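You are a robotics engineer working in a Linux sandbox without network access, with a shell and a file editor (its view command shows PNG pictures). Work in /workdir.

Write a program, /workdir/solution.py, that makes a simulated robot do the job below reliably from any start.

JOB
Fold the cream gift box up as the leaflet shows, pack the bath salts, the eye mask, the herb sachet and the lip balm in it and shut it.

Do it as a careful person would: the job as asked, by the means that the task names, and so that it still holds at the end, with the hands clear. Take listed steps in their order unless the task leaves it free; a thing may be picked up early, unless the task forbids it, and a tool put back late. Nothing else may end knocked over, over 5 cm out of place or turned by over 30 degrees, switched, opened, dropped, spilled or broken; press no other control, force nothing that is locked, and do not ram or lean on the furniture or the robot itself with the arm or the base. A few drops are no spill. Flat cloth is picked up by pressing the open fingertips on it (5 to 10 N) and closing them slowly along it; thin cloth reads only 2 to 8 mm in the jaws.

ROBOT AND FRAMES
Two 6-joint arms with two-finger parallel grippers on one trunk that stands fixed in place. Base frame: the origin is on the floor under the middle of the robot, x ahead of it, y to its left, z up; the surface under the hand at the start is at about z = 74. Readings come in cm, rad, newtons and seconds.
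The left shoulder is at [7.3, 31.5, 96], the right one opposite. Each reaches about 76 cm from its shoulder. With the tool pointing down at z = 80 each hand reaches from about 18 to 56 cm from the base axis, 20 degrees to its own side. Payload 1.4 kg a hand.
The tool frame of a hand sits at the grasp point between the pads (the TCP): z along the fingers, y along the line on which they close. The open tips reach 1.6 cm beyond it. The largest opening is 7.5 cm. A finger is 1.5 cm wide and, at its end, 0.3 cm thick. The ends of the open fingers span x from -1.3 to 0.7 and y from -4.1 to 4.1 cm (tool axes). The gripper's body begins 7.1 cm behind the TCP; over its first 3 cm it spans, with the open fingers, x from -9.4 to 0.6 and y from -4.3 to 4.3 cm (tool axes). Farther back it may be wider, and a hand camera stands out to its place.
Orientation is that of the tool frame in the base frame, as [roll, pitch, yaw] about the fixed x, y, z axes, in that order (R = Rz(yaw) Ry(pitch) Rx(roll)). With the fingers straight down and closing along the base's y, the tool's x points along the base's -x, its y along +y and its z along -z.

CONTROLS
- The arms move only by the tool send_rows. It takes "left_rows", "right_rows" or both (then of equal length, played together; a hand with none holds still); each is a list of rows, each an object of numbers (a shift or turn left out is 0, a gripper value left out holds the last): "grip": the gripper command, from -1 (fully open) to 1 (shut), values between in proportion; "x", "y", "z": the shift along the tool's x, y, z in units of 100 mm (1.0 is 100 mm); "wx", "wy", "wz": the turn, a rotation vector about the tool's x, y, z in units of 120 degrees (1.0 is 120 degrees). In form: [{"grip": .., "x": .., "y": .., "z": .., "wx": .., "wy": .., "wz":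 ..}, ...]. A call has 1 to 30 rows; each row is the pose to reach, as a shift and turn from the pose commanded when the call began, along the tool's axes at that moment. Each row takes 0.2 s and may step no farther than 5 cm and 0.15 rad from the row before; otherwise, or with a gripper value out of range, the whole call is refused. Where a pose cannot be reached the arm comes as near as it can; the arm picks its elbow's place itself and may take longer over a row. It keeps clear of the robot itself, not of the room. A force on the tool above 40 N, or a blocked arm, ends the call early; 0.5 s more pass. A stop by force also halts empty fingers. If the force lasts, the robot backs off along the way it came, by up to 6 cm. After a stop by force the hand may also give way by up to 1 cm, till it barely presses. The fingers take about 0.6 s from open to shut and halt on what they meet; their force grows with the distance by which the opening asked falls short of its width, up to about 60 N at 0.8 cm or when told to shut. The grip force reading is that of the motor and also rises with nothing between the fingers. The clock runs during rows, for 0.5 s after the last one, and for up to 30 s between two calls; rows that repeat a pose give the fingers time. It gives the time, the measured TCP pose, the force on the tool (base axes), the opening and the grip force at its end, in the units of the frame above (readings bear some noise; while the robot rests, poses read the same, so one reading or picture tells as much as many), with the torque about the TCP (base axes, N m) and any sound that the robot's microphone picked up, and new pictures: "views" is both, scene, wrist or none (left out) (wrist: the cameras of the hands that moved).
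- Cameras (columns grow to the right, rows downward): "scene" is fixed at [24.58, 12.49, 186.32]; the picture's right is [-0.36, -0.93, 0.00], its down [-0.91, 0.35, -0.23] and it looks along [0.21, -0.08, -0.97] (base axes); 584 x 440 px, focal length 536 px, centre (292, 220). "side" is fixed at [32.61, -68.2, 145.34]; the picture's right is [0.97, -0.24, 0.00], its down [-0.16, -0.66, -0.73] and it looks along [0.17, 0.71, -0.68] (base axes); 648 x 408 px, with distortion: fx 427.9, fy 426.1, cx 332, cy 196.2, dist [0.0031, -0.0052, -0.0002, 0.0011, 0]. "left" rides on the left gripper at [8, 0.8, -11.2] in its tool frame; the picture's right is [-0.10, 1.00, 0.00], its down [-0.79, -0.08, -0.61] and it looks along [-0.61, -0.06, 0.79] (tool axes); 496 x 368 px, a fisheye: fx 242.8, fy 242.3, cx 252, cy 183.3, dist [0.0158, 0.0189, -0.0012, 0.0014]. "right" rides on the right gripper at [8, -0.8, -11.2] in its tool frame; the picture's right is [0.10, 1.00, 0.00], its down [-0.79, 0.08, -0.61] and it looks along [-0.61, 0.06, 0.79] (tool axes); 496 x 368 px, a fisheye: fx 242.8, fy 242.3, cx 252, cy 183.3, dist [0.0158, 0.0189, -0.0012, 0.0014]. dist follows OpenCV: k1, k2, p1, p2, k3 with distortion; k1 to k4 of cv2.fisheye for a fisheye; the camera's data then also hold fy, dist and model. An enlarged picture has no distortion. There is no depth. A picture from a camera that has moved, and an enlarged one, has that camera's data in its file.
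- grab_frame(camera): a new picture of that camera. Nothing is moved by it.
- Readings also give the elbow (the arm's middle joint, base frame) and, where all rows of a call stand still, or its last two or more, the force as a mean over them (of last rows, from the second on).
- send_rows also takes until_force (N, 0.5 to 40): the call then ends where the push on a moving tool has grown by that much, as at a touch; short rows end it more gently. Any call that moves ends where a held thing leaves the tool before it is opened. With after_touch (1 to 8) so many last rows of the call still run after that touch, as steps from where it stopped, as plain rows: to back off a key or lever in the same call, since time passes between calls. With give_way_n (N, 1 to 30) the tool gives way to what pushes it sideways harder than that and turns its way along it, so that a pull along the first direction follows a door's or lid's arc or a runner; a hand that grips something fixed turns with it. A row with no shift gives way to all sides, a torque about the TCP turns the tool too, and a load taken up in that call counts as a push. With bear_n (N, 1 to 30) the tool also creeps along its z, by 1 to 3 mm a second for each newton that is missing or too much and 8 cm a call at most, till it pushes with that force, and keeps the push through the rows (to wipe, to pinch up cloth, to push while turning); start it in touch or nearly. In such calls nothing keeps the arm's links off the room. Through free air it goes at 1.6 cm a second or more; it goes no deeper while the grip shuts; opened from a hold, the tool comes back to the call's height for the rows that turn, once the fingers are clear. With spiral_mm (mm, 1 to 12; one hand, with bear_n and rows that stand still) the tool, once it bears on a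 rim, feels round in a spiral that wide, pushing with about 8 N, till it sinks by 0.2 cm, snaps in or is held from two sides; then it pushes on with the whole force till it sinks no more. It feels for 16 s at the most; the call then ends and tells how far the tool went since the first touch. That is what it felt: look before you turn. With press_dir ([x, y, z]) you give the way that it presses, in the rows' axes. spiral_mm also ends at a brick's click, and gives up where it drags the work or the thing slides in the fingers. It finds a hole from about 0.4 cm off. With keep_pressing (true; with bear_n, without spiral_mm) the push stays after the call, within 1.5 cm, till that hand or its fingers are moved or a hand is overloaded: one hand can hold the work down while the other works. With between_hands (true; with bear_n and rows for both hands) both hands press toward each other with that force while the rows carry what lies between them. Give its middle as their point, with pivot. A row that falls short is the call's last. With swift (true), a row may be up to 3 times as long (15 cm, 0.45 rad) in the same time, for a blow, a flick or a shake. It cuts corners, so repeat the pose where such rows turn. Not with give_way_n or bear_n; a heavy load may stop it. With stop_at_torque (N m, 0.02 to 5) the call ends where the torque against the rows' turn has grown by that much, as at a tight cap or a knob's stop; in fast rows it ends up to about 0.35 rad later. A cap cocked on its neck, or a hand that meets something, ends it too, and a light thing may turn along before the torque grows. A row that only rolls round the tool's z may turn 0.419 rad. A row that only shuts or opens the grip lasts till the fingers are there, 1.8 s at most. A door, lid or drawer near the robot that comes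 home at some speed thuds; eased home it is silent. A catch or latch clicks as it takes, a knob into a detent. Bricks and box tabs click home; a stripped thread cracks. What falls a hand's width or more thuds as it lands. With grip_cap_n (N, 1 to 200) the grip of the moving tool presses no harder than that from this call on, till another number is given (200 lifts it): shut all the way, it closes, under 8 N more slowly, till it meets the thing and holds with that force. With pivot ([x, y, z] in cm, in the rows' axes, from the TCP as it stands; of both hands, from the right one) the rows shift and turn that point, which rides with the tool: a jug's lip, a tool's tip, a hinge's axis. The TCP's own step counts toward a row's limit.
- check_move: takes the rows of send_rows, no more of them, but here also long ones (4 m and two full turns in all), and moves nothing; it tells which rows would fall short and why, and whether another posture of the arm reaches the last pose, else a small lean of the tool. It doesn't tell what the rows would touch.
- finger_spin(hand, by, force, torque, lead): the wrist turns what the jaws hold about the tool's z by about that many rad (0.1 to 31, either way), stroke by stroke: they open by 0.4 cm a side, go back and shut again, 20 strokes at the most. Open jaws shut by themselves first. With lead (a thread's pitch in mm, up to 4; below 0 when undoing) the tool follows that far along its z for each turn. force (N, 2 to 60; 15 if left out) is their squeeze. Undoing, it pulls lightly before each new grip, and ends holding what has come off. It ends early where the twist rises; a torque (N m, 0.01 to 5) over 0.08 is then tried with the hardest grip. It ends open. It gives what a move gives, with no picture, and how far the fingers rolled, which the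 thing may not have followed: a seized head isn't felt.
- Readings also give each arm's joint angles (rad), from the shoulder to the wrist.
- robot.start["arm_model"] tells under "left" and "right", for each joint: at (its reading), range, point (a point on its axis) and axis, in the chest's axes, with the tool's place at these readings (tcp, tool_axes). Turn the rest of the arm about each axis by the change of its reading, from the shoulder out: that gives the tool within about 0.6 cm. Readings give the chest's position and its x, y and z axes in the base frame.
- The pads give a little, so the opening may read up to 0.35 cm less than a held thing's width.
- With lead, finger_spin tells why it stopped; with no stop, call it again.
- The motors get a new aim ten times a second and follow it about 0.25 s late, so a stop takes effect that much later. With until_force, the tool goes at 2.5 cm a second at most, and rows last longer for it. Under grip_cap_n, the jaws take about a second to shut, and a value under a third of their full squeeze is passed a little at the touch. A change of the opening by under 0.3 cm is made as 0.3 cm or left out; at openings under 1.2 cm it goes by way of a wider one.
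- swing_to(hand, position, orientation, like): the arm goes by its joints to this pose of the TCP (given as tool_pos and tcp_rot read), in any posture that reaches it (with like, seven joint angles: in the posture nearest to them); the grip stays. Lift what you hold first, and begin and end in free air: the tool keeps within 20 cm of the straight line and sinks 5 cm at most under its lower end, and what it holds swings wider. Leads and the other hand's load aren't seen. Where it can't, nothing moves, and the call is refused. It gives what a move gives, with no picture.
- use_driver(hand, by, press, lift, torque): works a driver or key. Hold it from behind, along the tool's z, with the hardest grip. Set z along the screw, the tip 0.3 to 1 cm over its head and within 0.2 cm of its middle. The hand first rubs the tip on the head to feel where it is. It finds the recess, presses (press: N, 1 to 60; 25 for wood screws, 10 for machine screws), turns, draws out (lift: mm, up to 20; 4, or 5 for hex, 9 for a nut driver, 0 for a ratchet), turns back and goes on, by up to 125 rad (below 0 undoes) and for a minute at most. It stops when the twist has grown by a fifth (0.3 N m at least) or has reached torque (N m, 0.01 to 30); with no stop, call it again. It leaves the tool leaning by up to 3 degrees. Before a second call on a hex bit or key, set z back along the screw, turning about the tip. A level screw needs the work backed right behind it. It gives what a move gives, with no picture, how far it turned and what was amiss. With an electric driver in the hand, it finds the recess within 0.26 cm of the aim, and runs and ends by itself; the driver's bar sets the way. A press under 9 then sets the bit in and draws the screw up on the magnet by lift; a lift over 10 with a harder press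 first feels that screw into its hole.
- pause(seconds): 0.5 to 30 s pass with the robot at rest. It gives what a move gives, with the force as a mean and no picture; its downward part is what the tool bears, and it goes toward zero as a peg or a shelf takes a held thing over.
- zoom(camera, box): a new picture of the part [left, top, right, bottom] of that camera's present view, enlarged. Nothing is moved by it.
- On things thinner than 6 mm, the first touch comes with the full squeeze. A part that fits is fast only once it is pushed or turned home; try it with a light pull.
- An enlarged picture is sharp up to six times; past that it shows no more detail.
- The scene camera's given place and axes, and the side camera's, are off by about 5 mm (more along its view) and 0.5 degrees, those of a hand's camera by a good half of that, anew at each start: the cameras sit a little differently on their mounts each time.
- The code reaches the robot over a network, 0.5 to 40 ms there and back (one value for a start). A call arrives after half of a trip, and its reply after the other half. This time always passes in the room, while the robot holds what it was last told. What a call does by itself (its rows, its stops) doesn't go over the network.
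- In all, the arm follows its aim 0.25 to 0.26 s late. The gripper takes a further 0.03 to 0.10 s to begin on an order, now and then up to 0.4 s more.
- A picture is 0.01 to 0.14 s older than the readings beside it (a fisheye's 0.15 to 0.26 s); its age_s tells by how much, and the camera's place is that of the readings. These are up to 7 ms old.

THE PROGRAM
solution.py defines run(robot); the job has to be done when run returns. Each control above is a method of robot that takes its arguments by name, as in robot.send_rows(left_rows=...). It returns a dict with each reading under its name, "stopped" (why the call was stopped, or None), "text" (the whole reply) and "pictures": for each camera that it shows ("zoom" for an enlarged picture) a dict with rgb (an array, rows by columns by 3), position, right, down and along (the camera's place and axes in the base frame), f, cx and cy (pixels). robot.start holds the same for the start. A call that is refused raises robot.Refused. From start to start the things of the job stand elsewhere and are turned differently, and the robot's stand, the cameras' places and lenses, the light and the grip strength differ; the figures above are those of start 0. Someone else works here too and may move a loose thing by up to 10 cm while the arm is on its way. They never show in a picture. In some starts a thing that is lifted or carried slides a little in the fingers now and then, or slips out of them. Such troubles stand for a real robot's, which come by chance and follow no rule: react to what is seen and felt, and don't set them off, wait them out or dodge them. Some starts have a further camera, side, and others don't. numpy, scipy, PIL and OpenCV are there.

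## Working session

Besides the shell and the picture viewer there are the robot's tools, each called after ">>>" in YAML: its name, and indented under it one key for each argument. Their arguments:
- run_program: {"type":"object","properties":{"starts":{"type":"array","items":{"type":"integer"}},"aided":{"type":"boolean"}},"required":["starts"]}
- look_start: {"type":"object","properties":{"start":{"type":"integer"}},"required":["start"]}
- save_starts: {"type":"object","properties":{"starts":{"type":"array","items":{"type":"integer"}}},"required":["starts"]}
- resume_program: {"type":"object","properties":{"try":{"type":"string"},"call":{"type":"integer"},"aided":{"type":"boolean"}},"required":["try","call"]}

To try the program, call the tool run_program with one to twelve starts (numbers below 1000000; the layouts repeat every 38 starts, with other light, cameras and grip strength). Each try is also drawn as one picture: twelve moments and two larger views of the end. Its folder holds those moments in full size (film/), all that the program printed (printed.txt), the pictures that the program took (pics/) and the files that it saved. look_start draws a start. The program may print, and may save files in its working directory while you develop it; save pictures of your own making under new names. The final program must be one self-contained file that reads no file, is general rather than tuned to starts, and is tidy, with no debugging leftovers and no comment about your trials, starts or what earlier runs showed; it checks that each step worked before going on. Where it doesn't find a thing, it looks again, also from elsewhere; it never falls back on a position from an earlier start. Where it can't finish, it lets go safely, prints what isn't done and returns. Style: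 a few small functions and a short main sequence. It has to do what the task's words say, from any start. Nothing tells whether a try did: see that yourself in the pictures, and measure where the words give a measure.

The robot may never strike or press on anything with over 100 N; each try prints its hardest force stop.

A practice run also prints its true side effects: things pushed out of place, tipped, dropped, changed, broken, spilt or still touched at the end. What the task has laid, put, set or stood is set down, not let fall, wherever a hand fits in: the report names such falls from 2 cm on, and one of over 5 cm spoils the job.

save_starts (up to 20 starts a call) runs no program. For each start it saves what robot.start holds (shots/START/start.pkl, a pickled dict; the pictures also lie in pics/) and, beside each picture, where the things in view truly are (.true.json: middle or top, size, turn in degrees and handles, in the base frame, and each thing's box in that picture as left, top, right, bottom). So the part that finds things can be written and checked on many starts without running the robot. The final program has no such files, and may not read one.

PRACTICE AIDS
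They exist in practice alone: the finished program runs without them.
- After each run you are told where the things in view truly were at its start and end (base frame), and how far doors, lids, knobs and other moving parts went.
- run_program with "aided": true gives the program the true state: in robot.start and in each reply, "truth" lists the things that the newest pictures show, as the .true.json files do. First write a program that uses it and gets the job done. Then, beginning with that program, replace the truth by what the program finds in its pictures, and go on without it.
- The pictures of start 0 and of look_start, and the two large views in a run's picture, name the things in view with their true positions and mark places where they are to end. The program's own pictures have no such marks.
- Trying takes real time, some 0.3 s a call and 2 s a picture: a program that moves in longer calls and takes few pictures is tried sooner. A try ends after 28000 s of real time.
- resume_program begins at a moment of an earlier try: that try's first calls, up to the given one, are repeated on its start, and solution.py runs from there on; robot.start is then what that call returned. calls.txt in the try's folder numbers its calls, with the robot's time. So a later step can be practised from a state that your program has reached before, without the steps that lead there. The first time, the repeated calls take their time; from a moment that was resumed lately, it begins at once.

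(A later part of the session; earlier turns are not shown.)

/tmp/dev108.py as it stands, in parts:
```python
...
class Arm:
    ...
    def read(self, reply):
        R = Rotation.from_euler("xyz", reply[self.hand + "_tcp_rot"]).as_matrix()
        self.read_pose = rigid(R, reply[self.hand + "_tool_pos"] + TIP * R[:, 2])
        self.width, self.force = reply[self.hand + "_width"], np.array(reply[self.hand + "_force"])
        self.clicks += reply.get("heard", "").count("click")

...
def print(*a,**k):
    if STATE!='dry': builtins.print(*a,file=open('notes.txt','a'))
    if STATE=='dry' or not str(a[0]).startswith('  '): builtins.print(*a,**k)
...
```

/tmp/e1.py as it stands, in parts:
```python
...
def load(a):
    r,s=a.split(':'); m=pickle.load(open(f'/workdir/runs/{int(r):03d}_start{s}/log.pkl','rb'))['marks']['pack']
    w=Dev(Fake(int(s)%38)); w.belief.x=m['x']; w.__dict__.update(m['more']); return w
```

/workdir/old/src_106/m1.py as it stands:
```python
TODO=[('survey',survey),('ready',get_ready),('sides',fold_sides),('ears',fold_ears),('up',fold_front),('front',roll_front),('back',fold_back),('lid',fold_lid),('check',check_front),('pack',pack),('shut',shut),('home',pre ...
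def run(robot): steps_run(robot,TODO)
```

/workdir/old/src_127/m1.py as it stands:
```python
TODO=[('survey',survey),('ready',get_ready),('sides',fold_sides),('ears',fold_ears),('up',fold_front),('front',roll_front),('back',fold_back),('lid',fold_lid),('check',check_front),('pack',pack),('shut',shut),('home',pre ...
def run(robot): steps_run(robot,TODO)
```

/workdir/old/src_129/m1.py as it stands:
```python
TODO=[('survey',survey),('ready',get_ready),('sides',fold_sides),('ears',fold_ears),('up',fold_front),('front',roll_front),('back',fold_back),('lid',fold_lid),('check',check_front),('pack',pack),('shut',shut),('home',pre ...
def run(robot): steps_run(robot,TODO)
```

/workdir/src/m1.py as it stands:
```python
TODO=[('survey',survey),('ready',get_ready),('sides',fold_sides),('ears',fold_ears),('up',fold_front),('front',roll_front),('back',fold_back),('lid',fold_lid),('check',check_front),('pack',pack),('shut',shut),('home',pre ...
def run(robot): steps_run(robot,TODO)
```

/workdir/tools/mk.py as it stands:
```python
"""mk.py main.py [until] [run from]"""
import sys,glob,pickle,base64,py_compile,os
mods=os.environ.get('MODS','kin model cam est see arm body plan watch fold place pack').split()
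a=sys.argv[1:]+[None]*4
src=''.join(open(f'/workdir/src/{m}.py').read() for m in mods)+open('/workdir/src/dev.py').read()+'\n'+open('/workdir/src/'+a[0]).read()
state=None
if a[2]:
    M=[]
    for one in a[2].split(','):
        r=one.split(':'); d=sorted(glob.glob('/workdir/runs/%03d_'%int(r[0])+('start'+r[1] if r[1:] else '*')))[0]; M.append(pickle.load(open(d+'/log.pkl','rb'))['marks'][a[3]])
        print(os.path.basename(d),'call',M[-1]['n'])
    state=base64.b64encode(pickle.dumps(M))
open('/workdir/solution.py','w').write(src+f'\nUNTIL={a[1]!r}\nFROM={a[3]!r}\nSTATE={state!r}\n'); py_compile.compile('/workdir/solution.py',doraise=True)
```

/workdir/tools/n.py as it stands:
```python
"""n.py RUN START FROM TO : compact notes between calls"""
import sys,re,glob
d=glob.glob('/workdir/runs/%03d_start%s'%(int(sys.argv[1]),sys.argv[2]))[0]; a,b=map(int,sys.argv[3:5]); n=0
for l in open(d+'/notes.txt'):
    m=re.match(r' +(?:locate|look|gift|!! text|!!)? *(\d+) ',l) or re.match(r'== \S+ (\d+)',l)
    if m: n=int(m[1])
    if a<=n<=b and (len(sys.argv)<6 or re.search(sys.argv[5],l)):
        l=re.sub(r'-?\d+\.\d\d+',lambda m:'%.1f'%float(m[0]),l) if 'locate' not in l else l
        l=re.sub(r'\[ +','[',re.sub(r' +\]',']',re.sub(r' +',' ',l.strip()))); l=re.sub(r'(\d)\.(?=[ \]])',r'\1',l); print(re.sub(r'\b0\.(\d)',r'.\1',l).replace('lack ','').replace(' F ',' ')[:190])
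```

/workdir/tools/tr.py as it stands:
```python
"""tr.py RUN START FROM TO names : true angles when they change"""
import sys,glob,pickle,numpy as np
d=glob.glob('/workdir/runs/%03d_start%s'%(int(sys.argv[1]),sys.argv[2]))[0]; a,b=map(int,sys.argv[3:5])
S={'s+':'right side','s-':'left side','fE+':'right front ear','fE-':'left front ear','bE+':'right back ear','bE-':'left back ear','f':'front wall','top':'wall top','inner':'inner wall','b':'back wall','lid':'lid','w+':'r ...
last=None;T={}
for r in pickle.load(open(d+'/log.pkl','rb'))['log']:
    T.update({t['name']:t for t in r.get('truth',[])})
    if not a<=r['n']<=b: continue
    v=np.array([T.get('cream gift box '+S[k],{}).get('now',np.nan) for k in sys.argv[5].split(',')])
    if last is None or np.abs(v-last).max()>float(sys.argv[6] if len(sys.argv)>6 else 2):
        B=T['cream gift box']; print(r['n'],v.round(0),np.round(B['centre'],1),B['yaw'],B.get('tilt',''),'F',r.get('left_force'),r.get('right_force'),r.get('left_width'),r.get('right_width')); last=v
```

View /tmp/m.png

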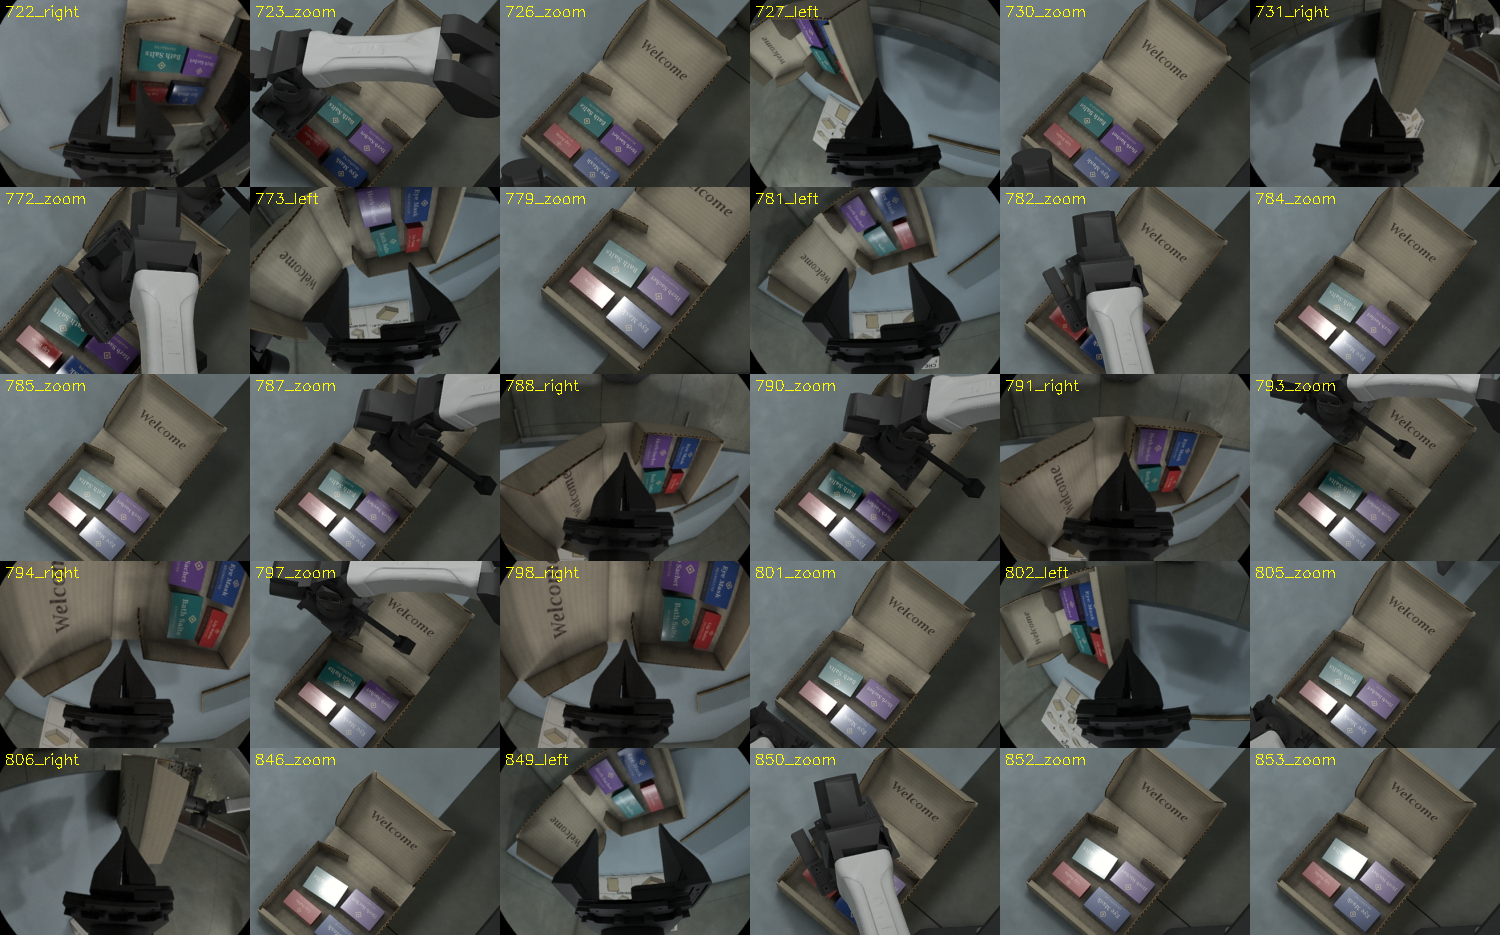

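```bash
cd /workdir && python3 tools/mk.py m1.py && tail -3 solution.py | cut -c1-150
```

```text
UNTIL=None
FROM=None
STATE=None
```

>>> run_program:
  starts: [2012,2015,2010,2016,2017]
  aided: true

```text
start 2012: the program ran to its end; ended at 1305 s after 738 calls; force stops 0; side effects: none; picture: runs/130_start2012/film.png
truly, at the start (base frame, cm): cream gift box middle [46.5, -4.2, 74.1], turned 163.0 degrees; bath salts middle [62.4, 18.3, 76.2], turned 35.0 degrees; cream gift box inside top [46.4, -4.3, 74.3], turned 163.0 degrees; eye mask middle [58.7, 24.9, 76.1], turned 30.0 degrees; herb sachet middle [50.7, 37.8, 76.1], turned 29.0 degrees; lip balm middle [54.4, 31.1, 76.2], turned 36.0 degrees; cream gift box right side middle [35.8, -0.8, 74.1], turned to -0.0 degrees (shut 90.0, open 0.0); cream gift box right back ear middle [32.8, -10.7, 74.1], turned to 0.0 degrees (shut 90.0, open 0.0); cream gift box right front ear middle [39.0, 9.2, 74.1], turned to -0.0 degrees (shut 90.0, open 0.0); cream gift box right lid wing middle [30.7, -20.8, 74.1], turned to 0.0 degrees (shut 90.0, open 0.0); cream gift box back wall middle [43.4, -14.1, 74.1], turned to -0.0 degrees (shut 90.0, open 0.0); cream gift box front wall middle [49.5, 5.8, 74.1], turned to -0.0 degrees (shut 90.0, open 0.0); cream gift box lid middle [40.4, -23.5, 74.1], turned to -0.0 degrees (shut 90.0, open 0.0); cream gift box wall top middle [50.4, 8.4, 74.1], turned to -0.0 degrees (shut 90.0, open 0.0); cream gift box inner wall middle [51.2, 11.0, 74.1], turned to -0.0 degrees (shut 90.0, open 0.0); cream gift box left side middle [57.1, -7.5, 74.1], turned to -0.0 degrees (shut 90.0, open 0.0)
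truly, at the end (base frame, cm): cream gift box middle [41.3, -8.8, 74.1], turned 141.0 degrees; bath salts middle [41.8, -13.7, 75.3], turned -40.0 degrees; cream gift box inside top [41.2, -9.0, 74.3], turned 141.0 degrees; eye mask middle [39.8, -3.9, 75.2], turned -40.0 degrees; herb sachet middle [36.1, -8.8, 75.2], turned -39.0 degrees; lip balm middle [46.2, -8.7, 75.3], turned -40.0 degrees; cream gift box left back ear middle [41.1, -18.4, 76.6], turned to 89.5 degrees (shut 90.0, open 0.0); cream gift box back wall middle [36.2, -15.0, 76.6], turned to 87.6 degrees (shut 90.0, open 0.0); cream gift box right back ear middle [31.9, -11.0, 76.6], turned to 89.5 degrees (shut 90.0, open 0.0); gift board middle [56.4, 27.9, 74.6], turned 32.0 degrees; cream gift box lid middle [40.8, -9.4, 78.7], turned to 95.0 degrees (shut 90.0, open 0.0); cream gift box left lid wing middle [47.4, -14.4, 76.8], turned to 88.7 degrees (shut 90.0, open 0.0); cream gift box left side middle [48.0, -14.3, 76.6], turned to 89.7 degrees (shut 90.0, open 0.0); cream gift box right lid wing middle [34.6, -4.0, 76.8], turned to 90.6 degrees (shut 90.0, open 0.0)
truly, parts that move: cream gift box right side turns from 90 (shut) to 0 (open) degrees: -0 at the start, -0.1 to 136.5 on the way, 89.7 at the end; cream gift box right back ear turns from 90 (shut) to 0 (open) degrees: 0 at the start, -4.1 to 150.1 on the way, 89.5 at the end; cream gift box right front ear turns from 90 (shut) to 0 (open) degrees: -0 at the start, -4.1 to 154.6 on the way, 89.6 at the end; cream gift box right lid wing turns from 90 (shut) to 0 (open) degrees: 0 at the start, -0.2 to 153.9 on the way, 90.6 at the end; cream gift box back wall turns from 90 (shut) to 0 (open) degrees: -0 at the start, -7.3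 to 90.5 on the way, 87.6 at the end; cream gift box front wall turns from 90 (shut) to 0 (open) degrees: -0 at the start, -0.5 to 90.6 on the way, 89.5 at the end; cream gift box lid turns from 90 (shut) to 0 (open) degrees: -0 at the start, -0.6 to 95 on the way, 95 at the end; cream gift box wall top turns from 90 (shut) to 0 (open) degrees: -0 at the start, -0.3 to 80.3 on the way, 79.6 at the end
== survey 0 t=0
== ready 31 t=56
== sides 161 t=255
== ears 268 t=471
== up 325 t=568
== front 415 t=722
== back 450 t=790
== lid 541 t=998
== check 541 t=998
== pack 647 t=1156
== shut 726 t=1275
== home 738 t=1304

start 2015: the program ran to its end; ended at 1504 s after 857 calls; force stops 0; side effects: none; picture: runs/130_start2015/film.png
truly, at the start (base frame, cm): cream gift box middle [46.4, -1.6, 74.1], turned 158.0 degrees; bath salts middle [39.4, 26.1, 76.2], turned -96.0 degrees; cream gift box inside top [46.3, -1.7, 74.3], turned 158.0 degrees; eye mask middle [46.9, 24.5, 76.1], turned -101.0 degrees; herb sachet middle [61.9, 22.1, 76.1], turned -102.0 degrees; lip balm middle [54.5, 23.7, 76.2], turned -95.0 degrees; cream gift box right back ear middle [32.2, -7.0, 74.1], turned to 0.0 degrees (shut 90.0, open 0.0); cream gift box right side middle [36.1, 2.6, 74.1], turned to 0.0 degrees (shut 90.0, open 0.0); cream gift box right lid wing middle [29.4, -16.9, 74.1], turned to 0.0 degrees (shut 90.0, open 0.0); cream gift box right front ear middle [40.0, 12.3, 74.1], turned to -0.0 degrees (shut 90.0, open 0.0); gift board middle [50.7, 24.3, 74.6], turned -99.0 degrees; cream gift box back wall middle [42.5, -11.2, 74.1], turned to -0.0 degrees (shut 90.0, open 0.0); cream gift box lid middle [38.8, -20.4, 74.1], turned to 0.0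 degrees (shut 90.0, open 0.0); cream gift box inner wall middle [52.3, 13.2, 74.1], turned to 0.0 degrees (shut 90.0, open 0.0); cream gift box wall top middle [51.3, 10.6, 74.1], turned to -0.0 degrees (shut 90.0, open 0.0); cream gift box front wall middle [50.2, 8.0, 74.1], turned to -0.0 degrees (shut 90.0, open 0.0)
truly, at the end (base frame, cm): cream gift box middle [45.0, -3.0, 74.1], turned 150.0 degrees; bath salts middle [46.4, -7.7, 75.3], turned -31.0 degrees; cream gift box inside top [44.9, -3.1, 74.3], turned 150.0 degrees; eye mask middle [43.1, 1.5, 75.2], turned -31.0 degrees; herb sachet middle [49.7, -2.5, 75.2], turned 149.0 degrees; lip balm middle [40.2, -4.1, 75.3], turned 149.0 degrees; cream gift box lid middle [37.4, -16.1, 83.2], turned to 39.2 degrees (shut 90.0, open 0.0); cream gift box right side middle [37.5, 1.4, 76.6], turned to 88.5 degrees (shut 90.0, open 0.0); cream gift box inner wall middle [48.6, 3.3, 76.8], turned to 101.6 degrees (shut 90.0, open 0.0); cream gift box wall top middle [48.8, 3.6, 79.1], turned to 77.4 degrees (shut 90.0, open 0.0); cream gift box right front ear middle [43.8, 6.5, 76.7], turned to 89.9 degrees (shut 90.0, open 0.0); cream gift box front wall middle [49.0, 3.9, 76.6], turned to 89.6 degrees (shut 90.0, open 0.0); cream gift box lid flap middle [36.6, -17.5, 91.6], turned to 62.9 degrees (shut 90.0, open 0.0); cream gift box right back ear middle [35.8, -6.9, 76.7], turned to 81.6 degrees (shut 90.0, open 0.0); cream gift box left lid wing middle [45.4, -18.9, 84.3], turned to 85.5 degrees (shut 90.0, open 0.0); cream gift box left front ear middle [53.8, 0.7, 76.7], turned to 89.9 degrees (shut 90.0, open 0.0)
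truly, parts that move: cream gift box right back ear turns from 90 (shut) to 0 (open) degrees: 0 at the start, -4.9 to 132.5 on the way, 81.6 at the end; cream gift box right side turns from 90 (shut) to 0 (open) degrees: 0 at the start, 0 to 136.9 on the way, 88.5 at the end; cream gift box right lid wing turns from 90 (shut) to 0 (open) degrees: 0 at the start, 0 to 154.3 on the way, 86.4 at the end; cream gift box right front ear turns from 90 (shut) to 0 (open) degrees: -0 at the start, -4.9 to 151.2 on the way, 89.9 at the end; cream gift box back wall turns from 90 (shut) to 0 (open) degrees: -0 at the start, -1.7 to 75.5 on the way, 27.6 at the end; cream gift box lid turns from 90 (shut) to 0 (open) degrees: 0 at the start, -0.7 to 79.5 on the way, 39.2 at the end; cream gift box inner wall turns from 90 (shut) to 0 (open) degrees: 0 at the start, 0 to 122.3 on the way, 101.6 at the end; cream gift box wall top turns from 90 (shut) to 0 (open) degrees: -0 at the start, -0.3 to 81.8 on the way, 77.4 at the end
== survey 0 t=0
== ready 29 t=50
== sides 166 t=266
== ears 327 t=594
== up 381 t=685
== front 481 t=858
== back 529 t=951
== lid 605 t=1104
== check 605 t=1104
== pack 744 t=1291
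Taking it up again: the box isn't as it was left
Taking it up again: the box isn't as it was left
Taking it up again: the box isn't as it was left
TROUBLE the box isn't as it was left
== trouble 857 t=1504

start 2010: the program ran to its end; ended at 1352 s after 783 calls; force stops 0; side effects: none; picture: runs/130_start2010/film.png
truly, at the start (base frame, cm): cream gift box middle [43.6, -20.3, 74.1], turned 176.0 degrees; bath salts middle [54.1, 27.1, 76.2], turned 138.0 degrees; cream gift box inside top [43.5, -20.4, 74.3], turned 176.0 degrees; eye mask middle [48.4, 22.0, 76.1], turned 133.0 degrees; herb sachet middle [37.6, 11.3, 76.1], turned 132.0 degrees; lip balm middle [43.3, 16.4, 76.2], turned 139.0 degrees; cream gift box right front ear middle [33.3, -9.0, 74.1], turned to -0.0 degrees (shut 90.0, open 0.0); gift board middle [46.0, 19.0, 74.6], turned 135.0 degrees; cream gift box right side middle [32.5, -19.4, 74.1], turned to 0.0 degrees (shut 90.0, open 0.0); cream gift box wall top middle [44.5, -7.1, 74.1], turned to -0.0 degrees (shut 90.0, open 0.0); cream gift box inner wall middle [44.7, -4.4, 74.1], turned to 0.0 degrees (shut 90.0, open 0.0); cream gift box front wall middle [44.3, -9.9, 74.1], turned to -0.0 degrees (shut 90.0, open 0.0); cream gift box right back ear middle [31.7, -29.7, 74.1], turned to 0.0 degrees (shut 90.0, open 0.0); cream gift box left front ear middle [55.4, -10.6, 74.1], turned to -0.0 degrees (shut 90.0, open 0.0); cream gift box back wall middle [42.8, -30.6, 74.1], turned to -0.0 degrees (shut 90.0, open 0.0); cream gift box left side middle [54.6, -21.1, 74.1], turned to 0.0 degrees (shut 90.0, open 0.0)
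truly, at the end (base frame, cm): cream gift box middle [40.8, -9.1, 74.1], turned 142.0 degrees; bath salts middle [45.8, -9.1, 75.3], turned 142.0 degrees; cream gift box inside top [40.7, -9.2, 74.3], turned 142.0 degrees; eye mask middle [39.7, -4.4, 75.2], turned 142.0 degrees; herb sachet middle [41.8, -13.9, 75.2], turned 141.0 degrees; lip balm middle [36.4, -9.6, 75.3], turned 142.0 degrees; cream gift box left back ear middle [40.8, -18.7, 76.6], turned to 89.4 degrees (shut 90.0, open 0.0); cream gift box back wall middle [35.9, -15.4, 76.6], turned to 87.6 degrees (shut 90.0, open 0.0); cream gift box right back ear middle [31.5, -11.5, 76.6], turned to 89.4 degrees (shut 90.0, open 0.0); gift board middle [46.0, 19.0, 74.6], turned 135.0 degrees; cream gift box lid middle [40.4, -9.6, 78.7], turned to 95.0 degrees (shut 90.0, open 0.0); cream gift box left lid wing middle [47.0, -14.5, 76.8], turned to 88.6 degrees (shut 90.0, open 0.0); cream gift box left side middle [47.7, -14.4, 76.6], turned to 89.7 degrees (shut 90.0, open 0.0); cream gift box right lid wing middle [34.0, -4.4, 76.8], turned to 87.9 degrees (shut 90.0, open 0.0); cream gift box right side middle [33.9, -3.8, 76.6], turned to 89.7 degrees (shut 90.0, open 0.0)
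truly, parts that move: cream gift box right front ear turns from 90 (shut) to 0 (open) degrees: -0 at the start, -13.9 to 148.2 on the way, 89.6 at the end; cream gift box right side turns from 90 (shut) to 0 (open) degrees: 0 at the start, 0 to 141.2 on the way, 89.7 at the end; cream gift box wall top turns from 90 (shut) to 0 (open) degrees: -0 at the start, -0.2 to 82.2 on the way, 81.6 at the end; cream gift box inner wall turns from 90 (shut) to 0 (open) degrees: 0 at the start, 0 to 120.7 on the way, 97.5 at the end; cream gift box front wall turns from 90 (shut) to 0 (open) degrees: -0 at the start, -4.4 to 90.5 on the way, 89.5 at the end; cream gift box right back ear turns from 90 (shut) to 0 (open) degrees: 0 at the start, -13.9 to 147.6 on the way, 89.4 at the end; cream gift box left front ear turns from 90 (shut) to 0 (open) degrees: -0 at the start, -7.3 to 134.3 on the way, 89.6 at the end; cream gift box back wall turns from 90 (shut) to 0 (open) degrees: -0 at the start, -1.6 to 90.5 on the way, 87.6 at the end
== survey 0 t=0
== ready 29 t=50
== sides 181 t=290
== ears 293 t=524
== up 362 t=649
== front 474 t=834
== back 511 t=905
== lid 586 t=1072
== check 586 t=1072
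== pack 696 t=1211
== shut 771 t=1323
== home 783 t=1352

start 2016: the program ran to its end; ended at 1356 s after 786 calls; force stops 0; side effects: none; picture: runs/130_start2016/film.png
truly, at the start (base frame, cm): cream gift box middle [36.0, -15.1, 74.1], turned -164.0 degrees; bath salts middle [57.3, 29.4, 76.2], turned 161.0 degrees; cream gift box inside top [36.0, -15.3, 74.3], turned -164.0 degrees; eye mask middle [54.2, 22.5, 76.1], turned 156.0 degrees; herb sachet middle [48.6, 8.4, 76.1], turned 155.0 degrees; lip balm middle [51.7, 15.3, 76.2], turned 162.0 degrees; cream gift box front wall middle [33.1, -5.1, 74.1], turned to -0.0 degrees (shut 90.0, open 0.0); cream gift box wall top middle [32.3, -2.5, 74.1], turned to -0.0 degrees (shut 90.0, open 0.0); cream gift box inner wall middle [31.6, 0.2, 74.1], turned to 0.0 degrees (shut 90.0, open 0.0); cream gift box right front ear middle [22.4, -8.1, 74.1], turned to -0.0 degrees (shut 90.0, open 0.0); cream gift box right side middle [25.3, -18.2, 74.1], turned to 0.0 degrees (shut 90.0, open 0.0); cream gift box left front ear middle [43.7, -2.0, 74.1], turned to -0.0 degrees (shut 90.0, open 0.0); cream gift box left side middle [46.7, -12.0, 74.1], turned to 0.0 degrees (shut 90.0, open 0.0); cream gift box back wall middle [38.8, -25.1, 74.1], turned to -0.0 degrees (shut 90.0, open 0.0); cream gift box right back ear middle [28.2, -28.1, 74.1], turned to 0.0 degrees (shut 90.0, open 0.0); cream gift box left back ear middle [49.5, -22.0, 74.1], turned to 0.0 degrees (shut 90.0, open 0.0)
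truly, at the end (base frame, cm): cream gift box middle [42.9, -7.8, 74.1], turned 142.0 degrees; bath salts middle [47.5, -7.3, 75.3], turned 142.0 degrees; cream gift box inside top [42.8, -7.9, 74.3], turned 142.0 degrees; eye mask middle [41.9, -3.2, 75.2], turned 142.0 degrees; herb sachet middle [43.7, -12.5, 75.2], turned 142.0 degrees; lip balm middle [38.2, -8.1, 75.3], turned 142.0 degrees; cream gift box left back ear middle [42.9, -17.4, 76.6], turned to 89.4 degrees (shut 90.0, open 0.0); cream gift box back wall middle [37.9, -14.1, 76.6], turned to 87.6 degrees (shut 90.0, open 0.0); cream gift box right back ear middle [33.6, -10.1, 76.6], turned to 89.4 degrees (shut 90.0, open 0.0); cream gift box lid middle [42.5, -8.4, 78.7], turned to 95.0 degrees (shut 90.0, open 0.0); cream gift box left lid wing middle [49.1, -13.3, 76.8], turned to 88.5 degrees (shut 90.0, open 0.0); cream gift box left side middle [49.7, -13.2, 76.6], turned to 89.7 degrees (shut 90.0, open 0.0); gift board middle [53.1, 18.8, 74.6], turned 158.0 degrees; cream gift box right lid wing middle [36.1, -3.1, 76.8], turned to 88.5 degrees (shut 90.0, open 0.0)
truly, parts that move: cream gift box front wall turns from 90 (shut) to 0 (open) degrees: -0 at the start, -0.8 to 90.6 on the way, 89.5 at the end; cream gift box wall top turns from 90 (shut) to 0 (open) degrees: -0 at the start, -0.2 to 81.7 on the way, 81.3 at the end; cream gift box inner wall turns from 90 (shut) to 0 (open) degrees: 0 at the start, 0 to 121.9 on the way, 97.8 at the end; cream gift box right front ear turns from 90 (shut) to 0 (open) degrees: -0 at the start, -6.3 to 151.5 on the way, 89.6 at the end; cream gift box right side turns from 90 (shut) to 0 (open) degrees: 0 at the start, 0 to 137.5 on the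 way, 89.7 at the end; cream gift box left front ear turns from 90 (shut) to 0 (open) degrees: -0 at the start, -12.2 to 134.8 on the way, 89.6 at the end; cream gift box left side turns from 90 (shut) to 0 (open) degrees: 0 at the start, 0 to 140.4 on the way, 89.7 at the end; cream gift box back wall turns from 90 (shut) to 0 (open) degrees: -0 at the start, -3.7 to 90.5 on the way, 87.6 at the end
== survey 0 t=0
== ready 29 t=52
== sides 160 t=254
== ears 277 t=493
== up 370 t=655
== front 468 t=828
== back 503 t=897
== lid 578 t=1049
== check 578 t=1049
== pack 686 t=1187
== shut 774 t=1327
== home 786 t=1356

start 2017: the program ran to its end; ended at 1476 s after 873 calls; force stops 0; side effects: none; picture: runs/130_start2017/film.png
truly, at the start (base frame, cm): cream gift box middle [48.0, -33.9, 74.1], turned 162.0 degrees; bath salts middle [39.9, 4.1, 76.2], turned -27.0 degrees; cream gift box inside top [47.9, -34.0, 74.3], turned 162.0 degrees; eye mask middle [44.0, 10.5, 76.1], turned -32.0 degrees; herb sachet middle [51.5, 23.8, 76.1], turned -33.0 degrees; lip balm middle [47.4, 17.3, 76.2], turned -26.0 degrees; cream gift box right front ear middle [40.6, -20.5, 74.1], turned to -0.0 degrees (shut 90.0, open 0.0); cream gift box right side middle [37.4, -30.5, 74.1], turned to 0.0 degrees (shut 90.0, open 0.0); cream gift box front wall middle [51.1, -24.0, 74.1], turned to -0.0 degrees (shut 90.0, open 0.0); cream gift box wall top middle [52.0, -21.3, 74.1], turned to -0.0 degrees (shut 90.0, open 0.0); cream gift box inner wall middle [52.8, -18.7, 74.1], turned to 0.0 degrees (shut 90.0, open 0.0); cream gift box right back ear middle [34.3, -40.3, 74.1], turned to 0.0 degrees (shut 90.0, open 0.0); cream gift box back wall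 middle [44.8, -43.8, 74.1], turned to -0.0 degrees (shut 90.0, open 0.0); cream gift box left front ear middle [61.7, -27.3, 74.1], turned to -0.0 degrees (shut 90.0, open 0.0); cream gift box left side middle [58.6, -37.3, 74.1], turned to 0.0 degrees (shut 90.0, open 0.0); gift board middle [45.6, 14.0, 74.6], turned -30.0 degrees
truly, at the end (base frame, cm): cream gift box middle [40.3, -12.9, 74.1], turned 144.0 degrees; bath salts middle [44.8, -12.6, 75.3], turned -36.0 degrees; cream gift box inside top [40.2, -13.1, 74.3], turned 144.0 degrees; eye mask middle [39.1, -8.0, 75.2], turned -36.0 degrees; herb sachet middle [42.0, -18.1, 75.2], turned -35.0 degrees; lip balm middle [35.4, -13.5, 75.3], turned -36.0 degrees; cream gift box left back ear middle [40.7, -22.5, 76.6], turned to 89.4 degrees (shut 90.0, open 0.0); cream gift box back wall middle [35.6, -19.4, 76.6], turned to 87.6 degrees (shut 90.0, open 0.0); cream gift box right back ear middle [31.1, -15.6, 76.6], turned to 89.4 degrees (shut 90.0, open 0.0); cream gift box lid middle [39.9, -13.5, 78.7], turned to 95.0 degrees (shut 90.0, open 0.0); cream gift box left lid wing middle [46.7, -18.1, 76.8], turned to 88.8 degrees (shut 90.0, open 0.0); cream gift box left side middle [47.3, -18.0, 76.6], turned to 89.7 degrees (shut 90.0, open 0.0); cream gift box right lid wing middle [33.3, -8.5, 76.8], turned to 87.9 degrees (shut 90.0, open 0.0); cream gift box right side middle [33.3, -7.8, 76.6], turned to 89.7 degrees (shut 90.0, open 0.0); gift board middle [45.6, 14.0, 74.6], turned -30.0 degrees; cream gift box wall top middle [44.8, -6.7, 79.1], turned to 79.0 degrees (shut 90.0, open 0.0)
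truly, parts that move: cream gift box right front ear turns from 90 (shut) to 0 (open) degrees: -0 at the start, -6.8 to 149.6 on the way, 89.6 at the end; cream gift box right side turns from 90 (shut) to 0 (open) degrees: 0 at the start, 0 to 137.8 on the way, 89.7 at the end; cream gift box front wall turns from 90 (shut) to 0 (open) degrees: -0 at the start, -6 to 91.5 on the way, 89.5 at the end; cream gift box wall top turns from 90 (shut) to 0 (open) degrees: -0 at the start, -0.2 to 79.8 on the way, 79 at the end; cream gift box inner wall turns from 90 (shut) to 0 (open) degrees: 0 at the start, 0 to 121.5 on the way, 100 at the end; cream gift box right back ear turns from 90 (shut) to 0 (open) degrees: 0 at the start, -6.7 to 148.6 on the way, 89.4 at the end; cream gift box back wall turns from 90 (shut) to 0 (open) degrees: -0 at the start, -1.6 to 90.5 on the way, 87.6 at the end; cream gift box left front ear turns from 90 (shut) to 0 (open) degrees: -0 at the start, -6.3 to 134.6 on the way, 89.6 at the end
== survey 0 t=0
== ready 29 t=47
== sides 191 t=277
Taking it up again: a move was stopped: row 1 (row 1: the arm can't take that pose from this posture; short by 0.0 cm and 0.07 rad)
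== ears 315 t=537
== up 369 t=626
== front 529 t=892
== back 570 t=971
== lid 672 t=1178
== check 672 t=1178
== pack 784 t=1329
== shut 861 t=1446
== home 873 t=1476
```

```bash
cd /workdir; python3 tools/n.py 130 2015 744 800 | cut -c1-190 | head -70; python3 tools/tr.py 130 2015 740 857 b,lid,w+,w-,bE+,bE-,flap 3 | cut -c1-170 | head -50
```

```text
locate 744 [.91, .96] moved .2 left [.26 -.09 -.35] off .2 -.0 .0 b=18(12) lid=24(32) flap=72(60)
gift 744 herb sachet left [.7 .7] [.2 -.2 -0 .6]
room herb sachet 1.5 [-3.8 -2.9 1.3] true [-3.7 -3.1 1.2] 0
room herb sachet 1.5 [-3.8 -2.9 1.3] true [-3.7 -3.1 1.2] 0
== pack 744 t=1291
== real 1626 cpu 139 [41.3 -9.1 139.0] off .2 -.0 .0 b=18(12) lid=24(32) flap=72(60) | bE+=78 s+=88 wing+=89 fE+=90 b=12 lid=32 inner=102 top=77 f=90 flap=60 bE-=77 wing-=88 s-=88 fE-=90
square 744
locate 749 [.96] moved .0 off .2 -.0 .1 b=18(12) lid=23(31) flap=71(60)
locate 749 [.96] moved .0 off .3 -.0 .1 b=18(12) lid=23(31) flap=71(60)
look 749 expected bE+=74 bE-=74 | off .3 -.0 .1 bE+=79(78) b=18(12) lid=23(31) flap=71(60) bE-=78(77)
squared 749 off .3 -.0 .1 bE+=79(78) b=18(12) lid=23(31) flap=71(60) bE-=78(77)
plan 3.4 at [41.4 -9.1 139.1] right (-2, -12, 1) pin (-2, 24, 1) .3s
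locate 752 [.96, .91] moved .0 left [.02 -.17 .04] off .2 -.1 .1 b=18(12) lid=23(31) flap=71(60)
locate 756 [.96, .39, .96, .45] moved .1 right [.01 -.13 .13] off .2 -.2 .0 b=17(12) lid=24(31) flap=70(60)
757 17>12 24>31 [-2.1 25.7 9.9] [.1 .0 .3] [0 0 0]
758 17>12 24>31 [-2.0 22.8 10.5] [-.0 .1 -.1] [-0 .5 .5]
759 21>16 25>33 [-1.9 21.6 11.4] [-.1 .0 -.1] [-0 .3 .5]
760 25>17 27>38 [-2.0 20.4 12.2] [.0 .1 -.1] [0 0 .5]
761 28>18 28>43 [-1.9 19.1 12.9] [-.1 .0 -.2] [0 -.1 .6]
762 32>18 30>49 [-2.0 17.9 13.3] [-.0 -.1 -.1] [-0 -.3 .7]
763 34>18 31>53 [-1.8 15.9 10.6] [-.2 -.1 .1] [0 -.5 1.2]
764 36>20 33>58 [-1.4 14.2 8.0] [-.6 -.2 .1] [-0 -.2 2]
765 38>22 34>69 [-2.0 12.5 5.4] [-.0 .1 -.2] [0 -.1 2.9]
766 41>23 35>69 [-2.1 12.3 5.8] [.1 -.0 -.2] [0 -.4 2.9]
767 45>25 37>69 [-2.1 12.1 6.0] [.1 -.2 -.1] [0 -.7 3.1]
768 48>27 38>73 [-2.1 11.6 6.5] [.1 -.1 -.2] [0 -.7 3.7]
769 51>28 39>80 [-2.3 10.8 7.1] [.3 .3 -.5] [0 -1 3.9]
770 55>41 41>68 [-2.2 10.4 7.2] [.2 .3 -.3] [-0 -1.9 4.1]
771 58>45 42>67 [-2.5 9.9 7.5] [.5 .3 -.3] [0 -2.1 4.3]
772 62>46 43>70 [-2.3 9.8 7.1] [.3 -.1 .2] [-0 -2.4 4.5]
773 65>49 44>69 [-2.2 9.5 7.3] [.2 -.3 .1] [0 -1.2 4.6]
774 69>51 45>68 [-2.1 9.1 7.4] [.1 -.4 .1] [-0 -.3 5.2]
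775 73>52 46>67 [-2.0 8.6 7.4] [-.0 -.4 .0] [0 .4 5.8]
776 76>61 46>62 [-1.9 7.7 7.8] [-.1 -.0 -.3] [0 1.1 6.4]
777 80>61 47>62 [-1.9 7.6 7.8] [-.1 -.5 -.4] [-0 .3 6.5]
778 84>62 48>62 [-1.9 7.5 7.8] [-.1 -.9 -.5] [-0 .4 7.6]
779 84>62 48>62 [-1.9 7.4 7.9] [-.1 -.8 -.6] [0 .8 9.4]
780 87>63 49>61 [-1.9 6.7 7.9] [-.1 -.6 -.7] [-0 1.3 10.6]
781 91>64 50>61 [-1.8 6.7 7.9] [-.2 -1.0 -.9] [0 1.3 11.5]
782 91>64 50>61 [-1.9 6.6 7.9] [-.1 -.9 -.9] [0 1.4 12.8]
783 91>65 53>60 [-1.9 6.5 7.9] [-.1 -.9 -1.0] [0 1.8 13.9]
784 91>65 53>60 [-1.8 6.4 7.9] [-.2 -.8 -1] [0 1.7 14.7]
785 91>66 56>60 [-1.8 6.4 7.9] [-.2 -.9 -1.1] [0 2 15.4]
786 91>66 56>60 [-1.8 6.3 8.0] [-.2 -.8 -1.2] [-0 1.7 15.8]
791 87>34 68>48 90>66 [-2.0 -5.7 10.9] [.0 -.0 -.5] [.3 -.6 2.8]
locate 794 [.39, .26, .84, .23, .93, .17] moved 8.0 left [.27 -5.8 -1.01] off -6.3 -11.6 -1.5 b=86(28) lid=68(39) flap=70(63)
Taking it up again: the box isn't as it was left
740 [13. 32. 89. 88. 78. 77. 60.] [41.1 -8.8 74.1] 140.0 0 F [0.1, 0.1, 0.2] [-0.5, 0.8, 2.7] 4.29 2.52
760 [12. 38. 89. 88. 78. 77. 60.] [41.1 -9.1 74.1] 139.0 0 F [7.3, -2.0, -1.6] [1.1, -3.7, -1.8] 0.0 0.0
761 [12. 43. 89. 88. 78. 77. 60.] [41.1 -9.1 74.1] 139.0 0 F [7.5, -1.9, -0.6] [-0.3, -4.2, -1.0] 0.0 0.0
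762 [12. 49. 89. 88. 78. 77. 60.] [41.1 -9.1 74.1] 139.0 0 F [7.2, -1.7, -2.0] [2.1, -3.5, -0.6] 0.0 0.0
763 [12. 53. 89. 88. 78. 77. 60.] [41.1 -9.1 74.1] 139.0 0 F [7.4, -1.4, -1.9] [-0.4, -2.5, 2.6] 0.0 0.0
764 [20. 58. 89. 88. 78. 78. 60.] [41.1 -9.1 74.1] 139.0 0 F [6.1, -1.2, -1.8] [-3.8, -1.6, 2.0] 0.0 0.0
765 [22. 69. 89. 88. 79. 79. 60.] [41.5 -9.1 74.1] 141.0 0 F [8.0, -1.7, -1.1] [-4.5, -2.9, 1.8] 0.0 0.0
768 [27. 73. 89. 88. 81. 80. 60.] [41.6 -9.  74.1] 142.0 0 F [6.4, -1.3, -1.6] [-2.1, -3.2, -4.1] 0.0 0.0
769 [28. 80. 89. 88. 81. 81. 60.] [41.7 -9.1 74.1] 142.0 0 F [6.4, -0.6, -2.0] [-1.6, -1.3, -0.7] 0.0 0.0
770 [41. 68. 89. 88. 84. 84. 60.] [41.7 -9.1 74.1] 142.0 0 F [6.6, -1.4, -0.9] [-1.0, -1.3, -2.5] 0.0 0.0
771 [45. 67. 89. 88. 85. 85. 60.] [41.7 -9.1 74.1] 142.0 0 F [6.7, -1.2, -1.0] [-3.5, -1.9, -0.2] 0.0 0.0
773 [49. 69. 89. 88. 86. 92. 60.] [41.7 -9.1 74.1] 142.0 0 F [7.3, -1.0, -1.0] [-5.3, -4.1, 2.9] 0.0 0.0
774 [51. 68. 89. 88. 86. 96. 60.] [41.8 -8.8 74.1] 142.0 0 F [6.6, -1.9, -2.8] [-7.3, -4.1, 3.7] 0.0 0.0
776 [ 61.  62.  89.  87.  89. 104.  60.] [42.  -8.4 74.1] 141.0 0 F [6.6, -0.2, -2.3] [-5.6, -4.2, 4.1] 0.0 0.0
779 [ 62.  62.  89.  87.  94. 106.  60.] [42.1 -8.4 74.1] 141.0 0 F [7.2, 0.6, -2.5] [-6.0, -7.8, 9.5] 0.0 0.0
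781 [ 64.  61.  89.  86.  97. 108.  60.] [42.5 -7.9 74.1] 141.0 0 F [7.1, 0.5, -0.7] [-8.5, -8.6, 13.5] 0.0 0.0
784 [ 65.  60.  89.  86. 101. 112.  60.] [42.5 -7.8 74.1] 141.0 0 F [4.6, 2.6, -1.6] [-8.3, -11.1, 17.4] 0.0 0.0
787 [ 67.  59.  89.  86. 105. 112.  60.] [42.5 -7.8 74.1] 141.0 0 F [4.6, 3.0, 0.0] [-3.1, -6.0, 16.5] 0.0 0.0
788 [ 64.  60.  89.  86.  92. 100.  60.] [43.7 -6.6 74.1] 143.0 0 F [-7.7, 2.7, 1.1] [-0.8, -1.8, 8.3] 0.0 0.0
789 [42. 49. 86. 86. 85. 85. 62.] [45.  -4.7 74.1] 145.0 0 F [1.5, -0.7, -0.4] [0.9, -1.1, 3.0] 0.0 0.0
790 [37. 47. 86. 86. 84. 84. 63.] [45.  -3.4 74.1] 149.0 0 F [-4.4, 4.5, -1.7] [0.8, -1.2, 2.9] 7.44 0.0
791 [34. 48. 86. 86. 83. 83. 66.] [45.  -3.  74.1] 150.0 0 F [0.3, -0.6, 2.8] [0.6, -1.5, 3.0] 7.44 0.0
792 [28. 39. 86. 86. 82. 82. 63.] [45.  -3.  74.1] 150.0 0 F [0.9, -1.0, 1.4] [-0.3, -0.7, 1.8] 7.44 0.0
```

```bash
cd /workdir && cat > tools/raise.py <<'E'
"""raise.py RUNS : the lid's angle as the back wall comes up"""
import sys,glob,pickle,re,numpy as np
N={'b':'back wall','lid':'lid','bE+':'right back ear','bE-':'left back ear','w+':'right lid wing','w-':'left lid wing'}
rows=[]
for run in sys.argv[1:]:
  for d in sorted(glob.glob('/workdir/runs/%03d_*'%int(run))):
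    try: L=pickle.load(open(d+'/log.pkl','rb'))['log']; P=open(d+'/printed.txt').read()
    except Exception: continue
    m=re.search(r'== pack (\d+)',P)
    n0=int(m[1]) if m else 0; T={}; S=[]
    for r in L:
        T.update({t['name']:t for t in r.get('truth',[])})
        if r['n']>=n0: S.append([T.get('cream gift box '+v,{}).get('now',np.nan) for v in N.values()])
    S=np.array(S)
    if not len(S) or np.nanmax(S[:,0])<55: continue
    k=lambda a:np.argmax(S[:,0]>=a) if (S[:,0]>=a).any() else -1
    e=k(80) if k(80)>0 else k(60)+12
    rows.append((S[k(58),1],f"{d.split('/')[-1]:14} b {S[0,0]:3.0f} lid {S[0,1]:3.0f} ears {S[0,2]:3.0f} {S[0,3]:3.0f} | maxlid<45 {S[:k(45)+1,1].max():3.0f} at58 {S[k(58),1]:3.0f} at70 {S[k(70),1]:3.0f} at80 {S[k(80),1]:3.0f} earmax {np.nanmax(S[k(45):e+1,2:4]):4.0f} retries {P[m.end() if m else 0:].count('Taking')}"))
rows.sort(reverse=True)
print(len(rows),np.percentile([r[0] for r in rows],[0,10,50,90,100]))
for r in rows[:14]+rows[14::8]: print(r[1])
E
python3 tools/raise.py $(seq 96 108) 127 130; grep -n "def sweep" -A42 src/fold.py src/plan.py | cut -d- -f3- | cut -c1-190
```

```text
94 [20.1  30.78 37.6  46.33 62.4 ]
104_start393   b   9 lid  32 ears  84  80 | maxlid<45  62 at58  62 at70  56 at80  56 earmax  100 retries 3
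130_start2015  b  12 lid  32 ears  78  77 | maxlid<45  80 at58  62 at70  39 at80  39 earmax  112 retries 3
100_start71    b  12 lid nan ears  86  80 | maxlid<45 nan at58  54 at70  56 at80  60 earmax   89 retries 0
104_start388   b  11 lid  29 ears  84  82 | maxlid<45  49 at58  53 at70  56 at80  60 earmax   89 retries 0
101_start71    b  12 lid nan ears  86  80 | maxlid<45 nan at58  53 at70  57 at80  60 earmax   89 retries 0
099_start71    b  12 lid  30 ears  86  80 | maxlid<45  46 at58  52 at70  57 at80  62 earmax   89 retries 3
104_start416   b  12 lid  31 ears  87  77 | maxlid<45  61 at58  51 at70  54 at80  59 earmax   89 retries 0
102_start401   b  10 lid  26 ears  87  81 | maxlid<45  48 at58  48 at70  54 at80  55 earmax   89 retries 0
104_start384   b  13 lid  29 ears  85  79 | maxlid<45  49 at58  47 at70  55 at80  57 earmax   89 retries 0
103_start405   b  13 lid  29 ears  87  78 | maxlid<45  50 at58  47 at70  48 at80  53 earmax   89 retries 0
127_start433   b  12 lid  28 ears  86  83 | maxlid<45  42 at58  46 at70  47 at80  52 earmax   89 retries 0
108_start563   b  12 lid  29 ears  88  85 | maxlid<45  45 at58  44 at70  47 at80  48 earmax   89 retries 0
105_start441   b  12 lid  28 ears  88  81 | maxlid<45  43 at58  44 at70  46 at80  49 earmax   89 retries 0
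107_start526   b  13 lid  28 ears  86  81 | maxlid<45  42 at58  44 at70  48 at80  54 earmax   89 retries 0
103_start402   b  11 lid  28 ears  86  78 | maxlid<45  50 at58  43 at70  50 at80  56 earmax   89 retries 0
108_start548   b  12 lid  28 ears  87  78 | maxlid<45  51 at58  41 at70  46 at80  46 earmax   89 retries 0
107_start528   b  13 lid  27 ears  87  80 | maxlid<45  44 at58  40 at70  42 at80  44 earmax   89 retries 0
127_start543   b  12 lid  27 ears  88  81 | maxlid<45  42 at58  39 at70  44 at80  48 earmax   89 retries 0
107_start515   b  12 lid  24 ears  84  88 | maxlid<45  39 at58  38 at70  42 at80  42 earmax   89 retries 0
103_start383   b  13 lid  27 ears  86  81 | maxlid<45  43 at58  37 at70  41 at80  47 earmax   89 retries 0
108_start543   b  13 lid  26 ears  87  80 | maxlid<45  41 at58  35 at70  39 at80  43 earmax   89 retries 0
102_start397   b  12 lid  23 ears  82  84 | maxlid<45  38 at58  35 at70  39 at80  39 earmax   89 retries 3
105_start424   b  12 lid  22 ears  88  82 | maxlid<45  36 at58  32 at70  33 at80  36 earmax   89 retries 0
107_start518   b  12 lid  21 ears  88  82 | maxlid<45  32 at58  30 at70  31 at80  32 earmax   89 retries 1
src/plan.py:231:def sweep(work, arm, steps, offset=0.0, stuck=np.inf):
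    """Pushes a panel through the steps, adding force for as long as the fingertips lag. Tells whether they stayed on it
    and never lagged by as much as counts for stuck."""
    extra, width = np.zeros(3), arm.width
    for step in steps:
        axes = work.turned(step.axes)
        for _ in range(2):
            force = extra + axes @ [0, -step.squeeze, step.load]
            arm.move(shifted(work.belief.box @ step.pose, offset), push=force / max(1.0, np.linalg.norm(force) / MOST_PUSH),
                     pace=np.interp(step.squeeze, (3, 6, 10), (0.6, 0.3, 0.15)),
                     width=None if abs(step.width - width) < 0.3 else (width, step.width))
            width, (_, out, into) = step.width, arm.lack @ axes
            work.note(arm, step, force @ axes)
            if step.squeeze > 3.5 and out > 1.3 or not step.width and into < -2.8 or into > stuck:
                return False
            lag = axes @ [0, 0 if step.squeeze else out, max(into, 0)]
            extra = 0.75 * extra + 2.5 * lag / max(1.0, np.linalg.norm(lag) / 1.2)
            if np.linalg.norm(lag) < 0.9:
                break
    return True


def set_down(work, arm, pose, height):
    """Comes down from that height, sets a gift down, lets go of it and rises again."""
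    arm.move(shifted(pose, height * UP), shifted(pose, 3 * UP), pace=1.0)
    arm.settle(0.15)
    arm.move(shifted(pose, 0.8 * UP), pace=0.5)
    arm.settle(0.15)
    arm.move(pose, pace=0.4, push=-1.5 * UP, hold=1)
    arm.press(0 * UP)
    arm.grip(min(arm.width + 1.3, OPEN), hold=1)
    work.carried = None
    arm.shift(height * UP, pace=1.2)


def put_back(work):
    """A gift that is still in a hand goes back to where it was taken."""
    if work.carried:
        arm, pose = work.carried
        with suppress(Trouble):
            travel(work, arm, shifted(pose, 3.5 * UP))
        set_down(work, arm, pose, 3.5)
```

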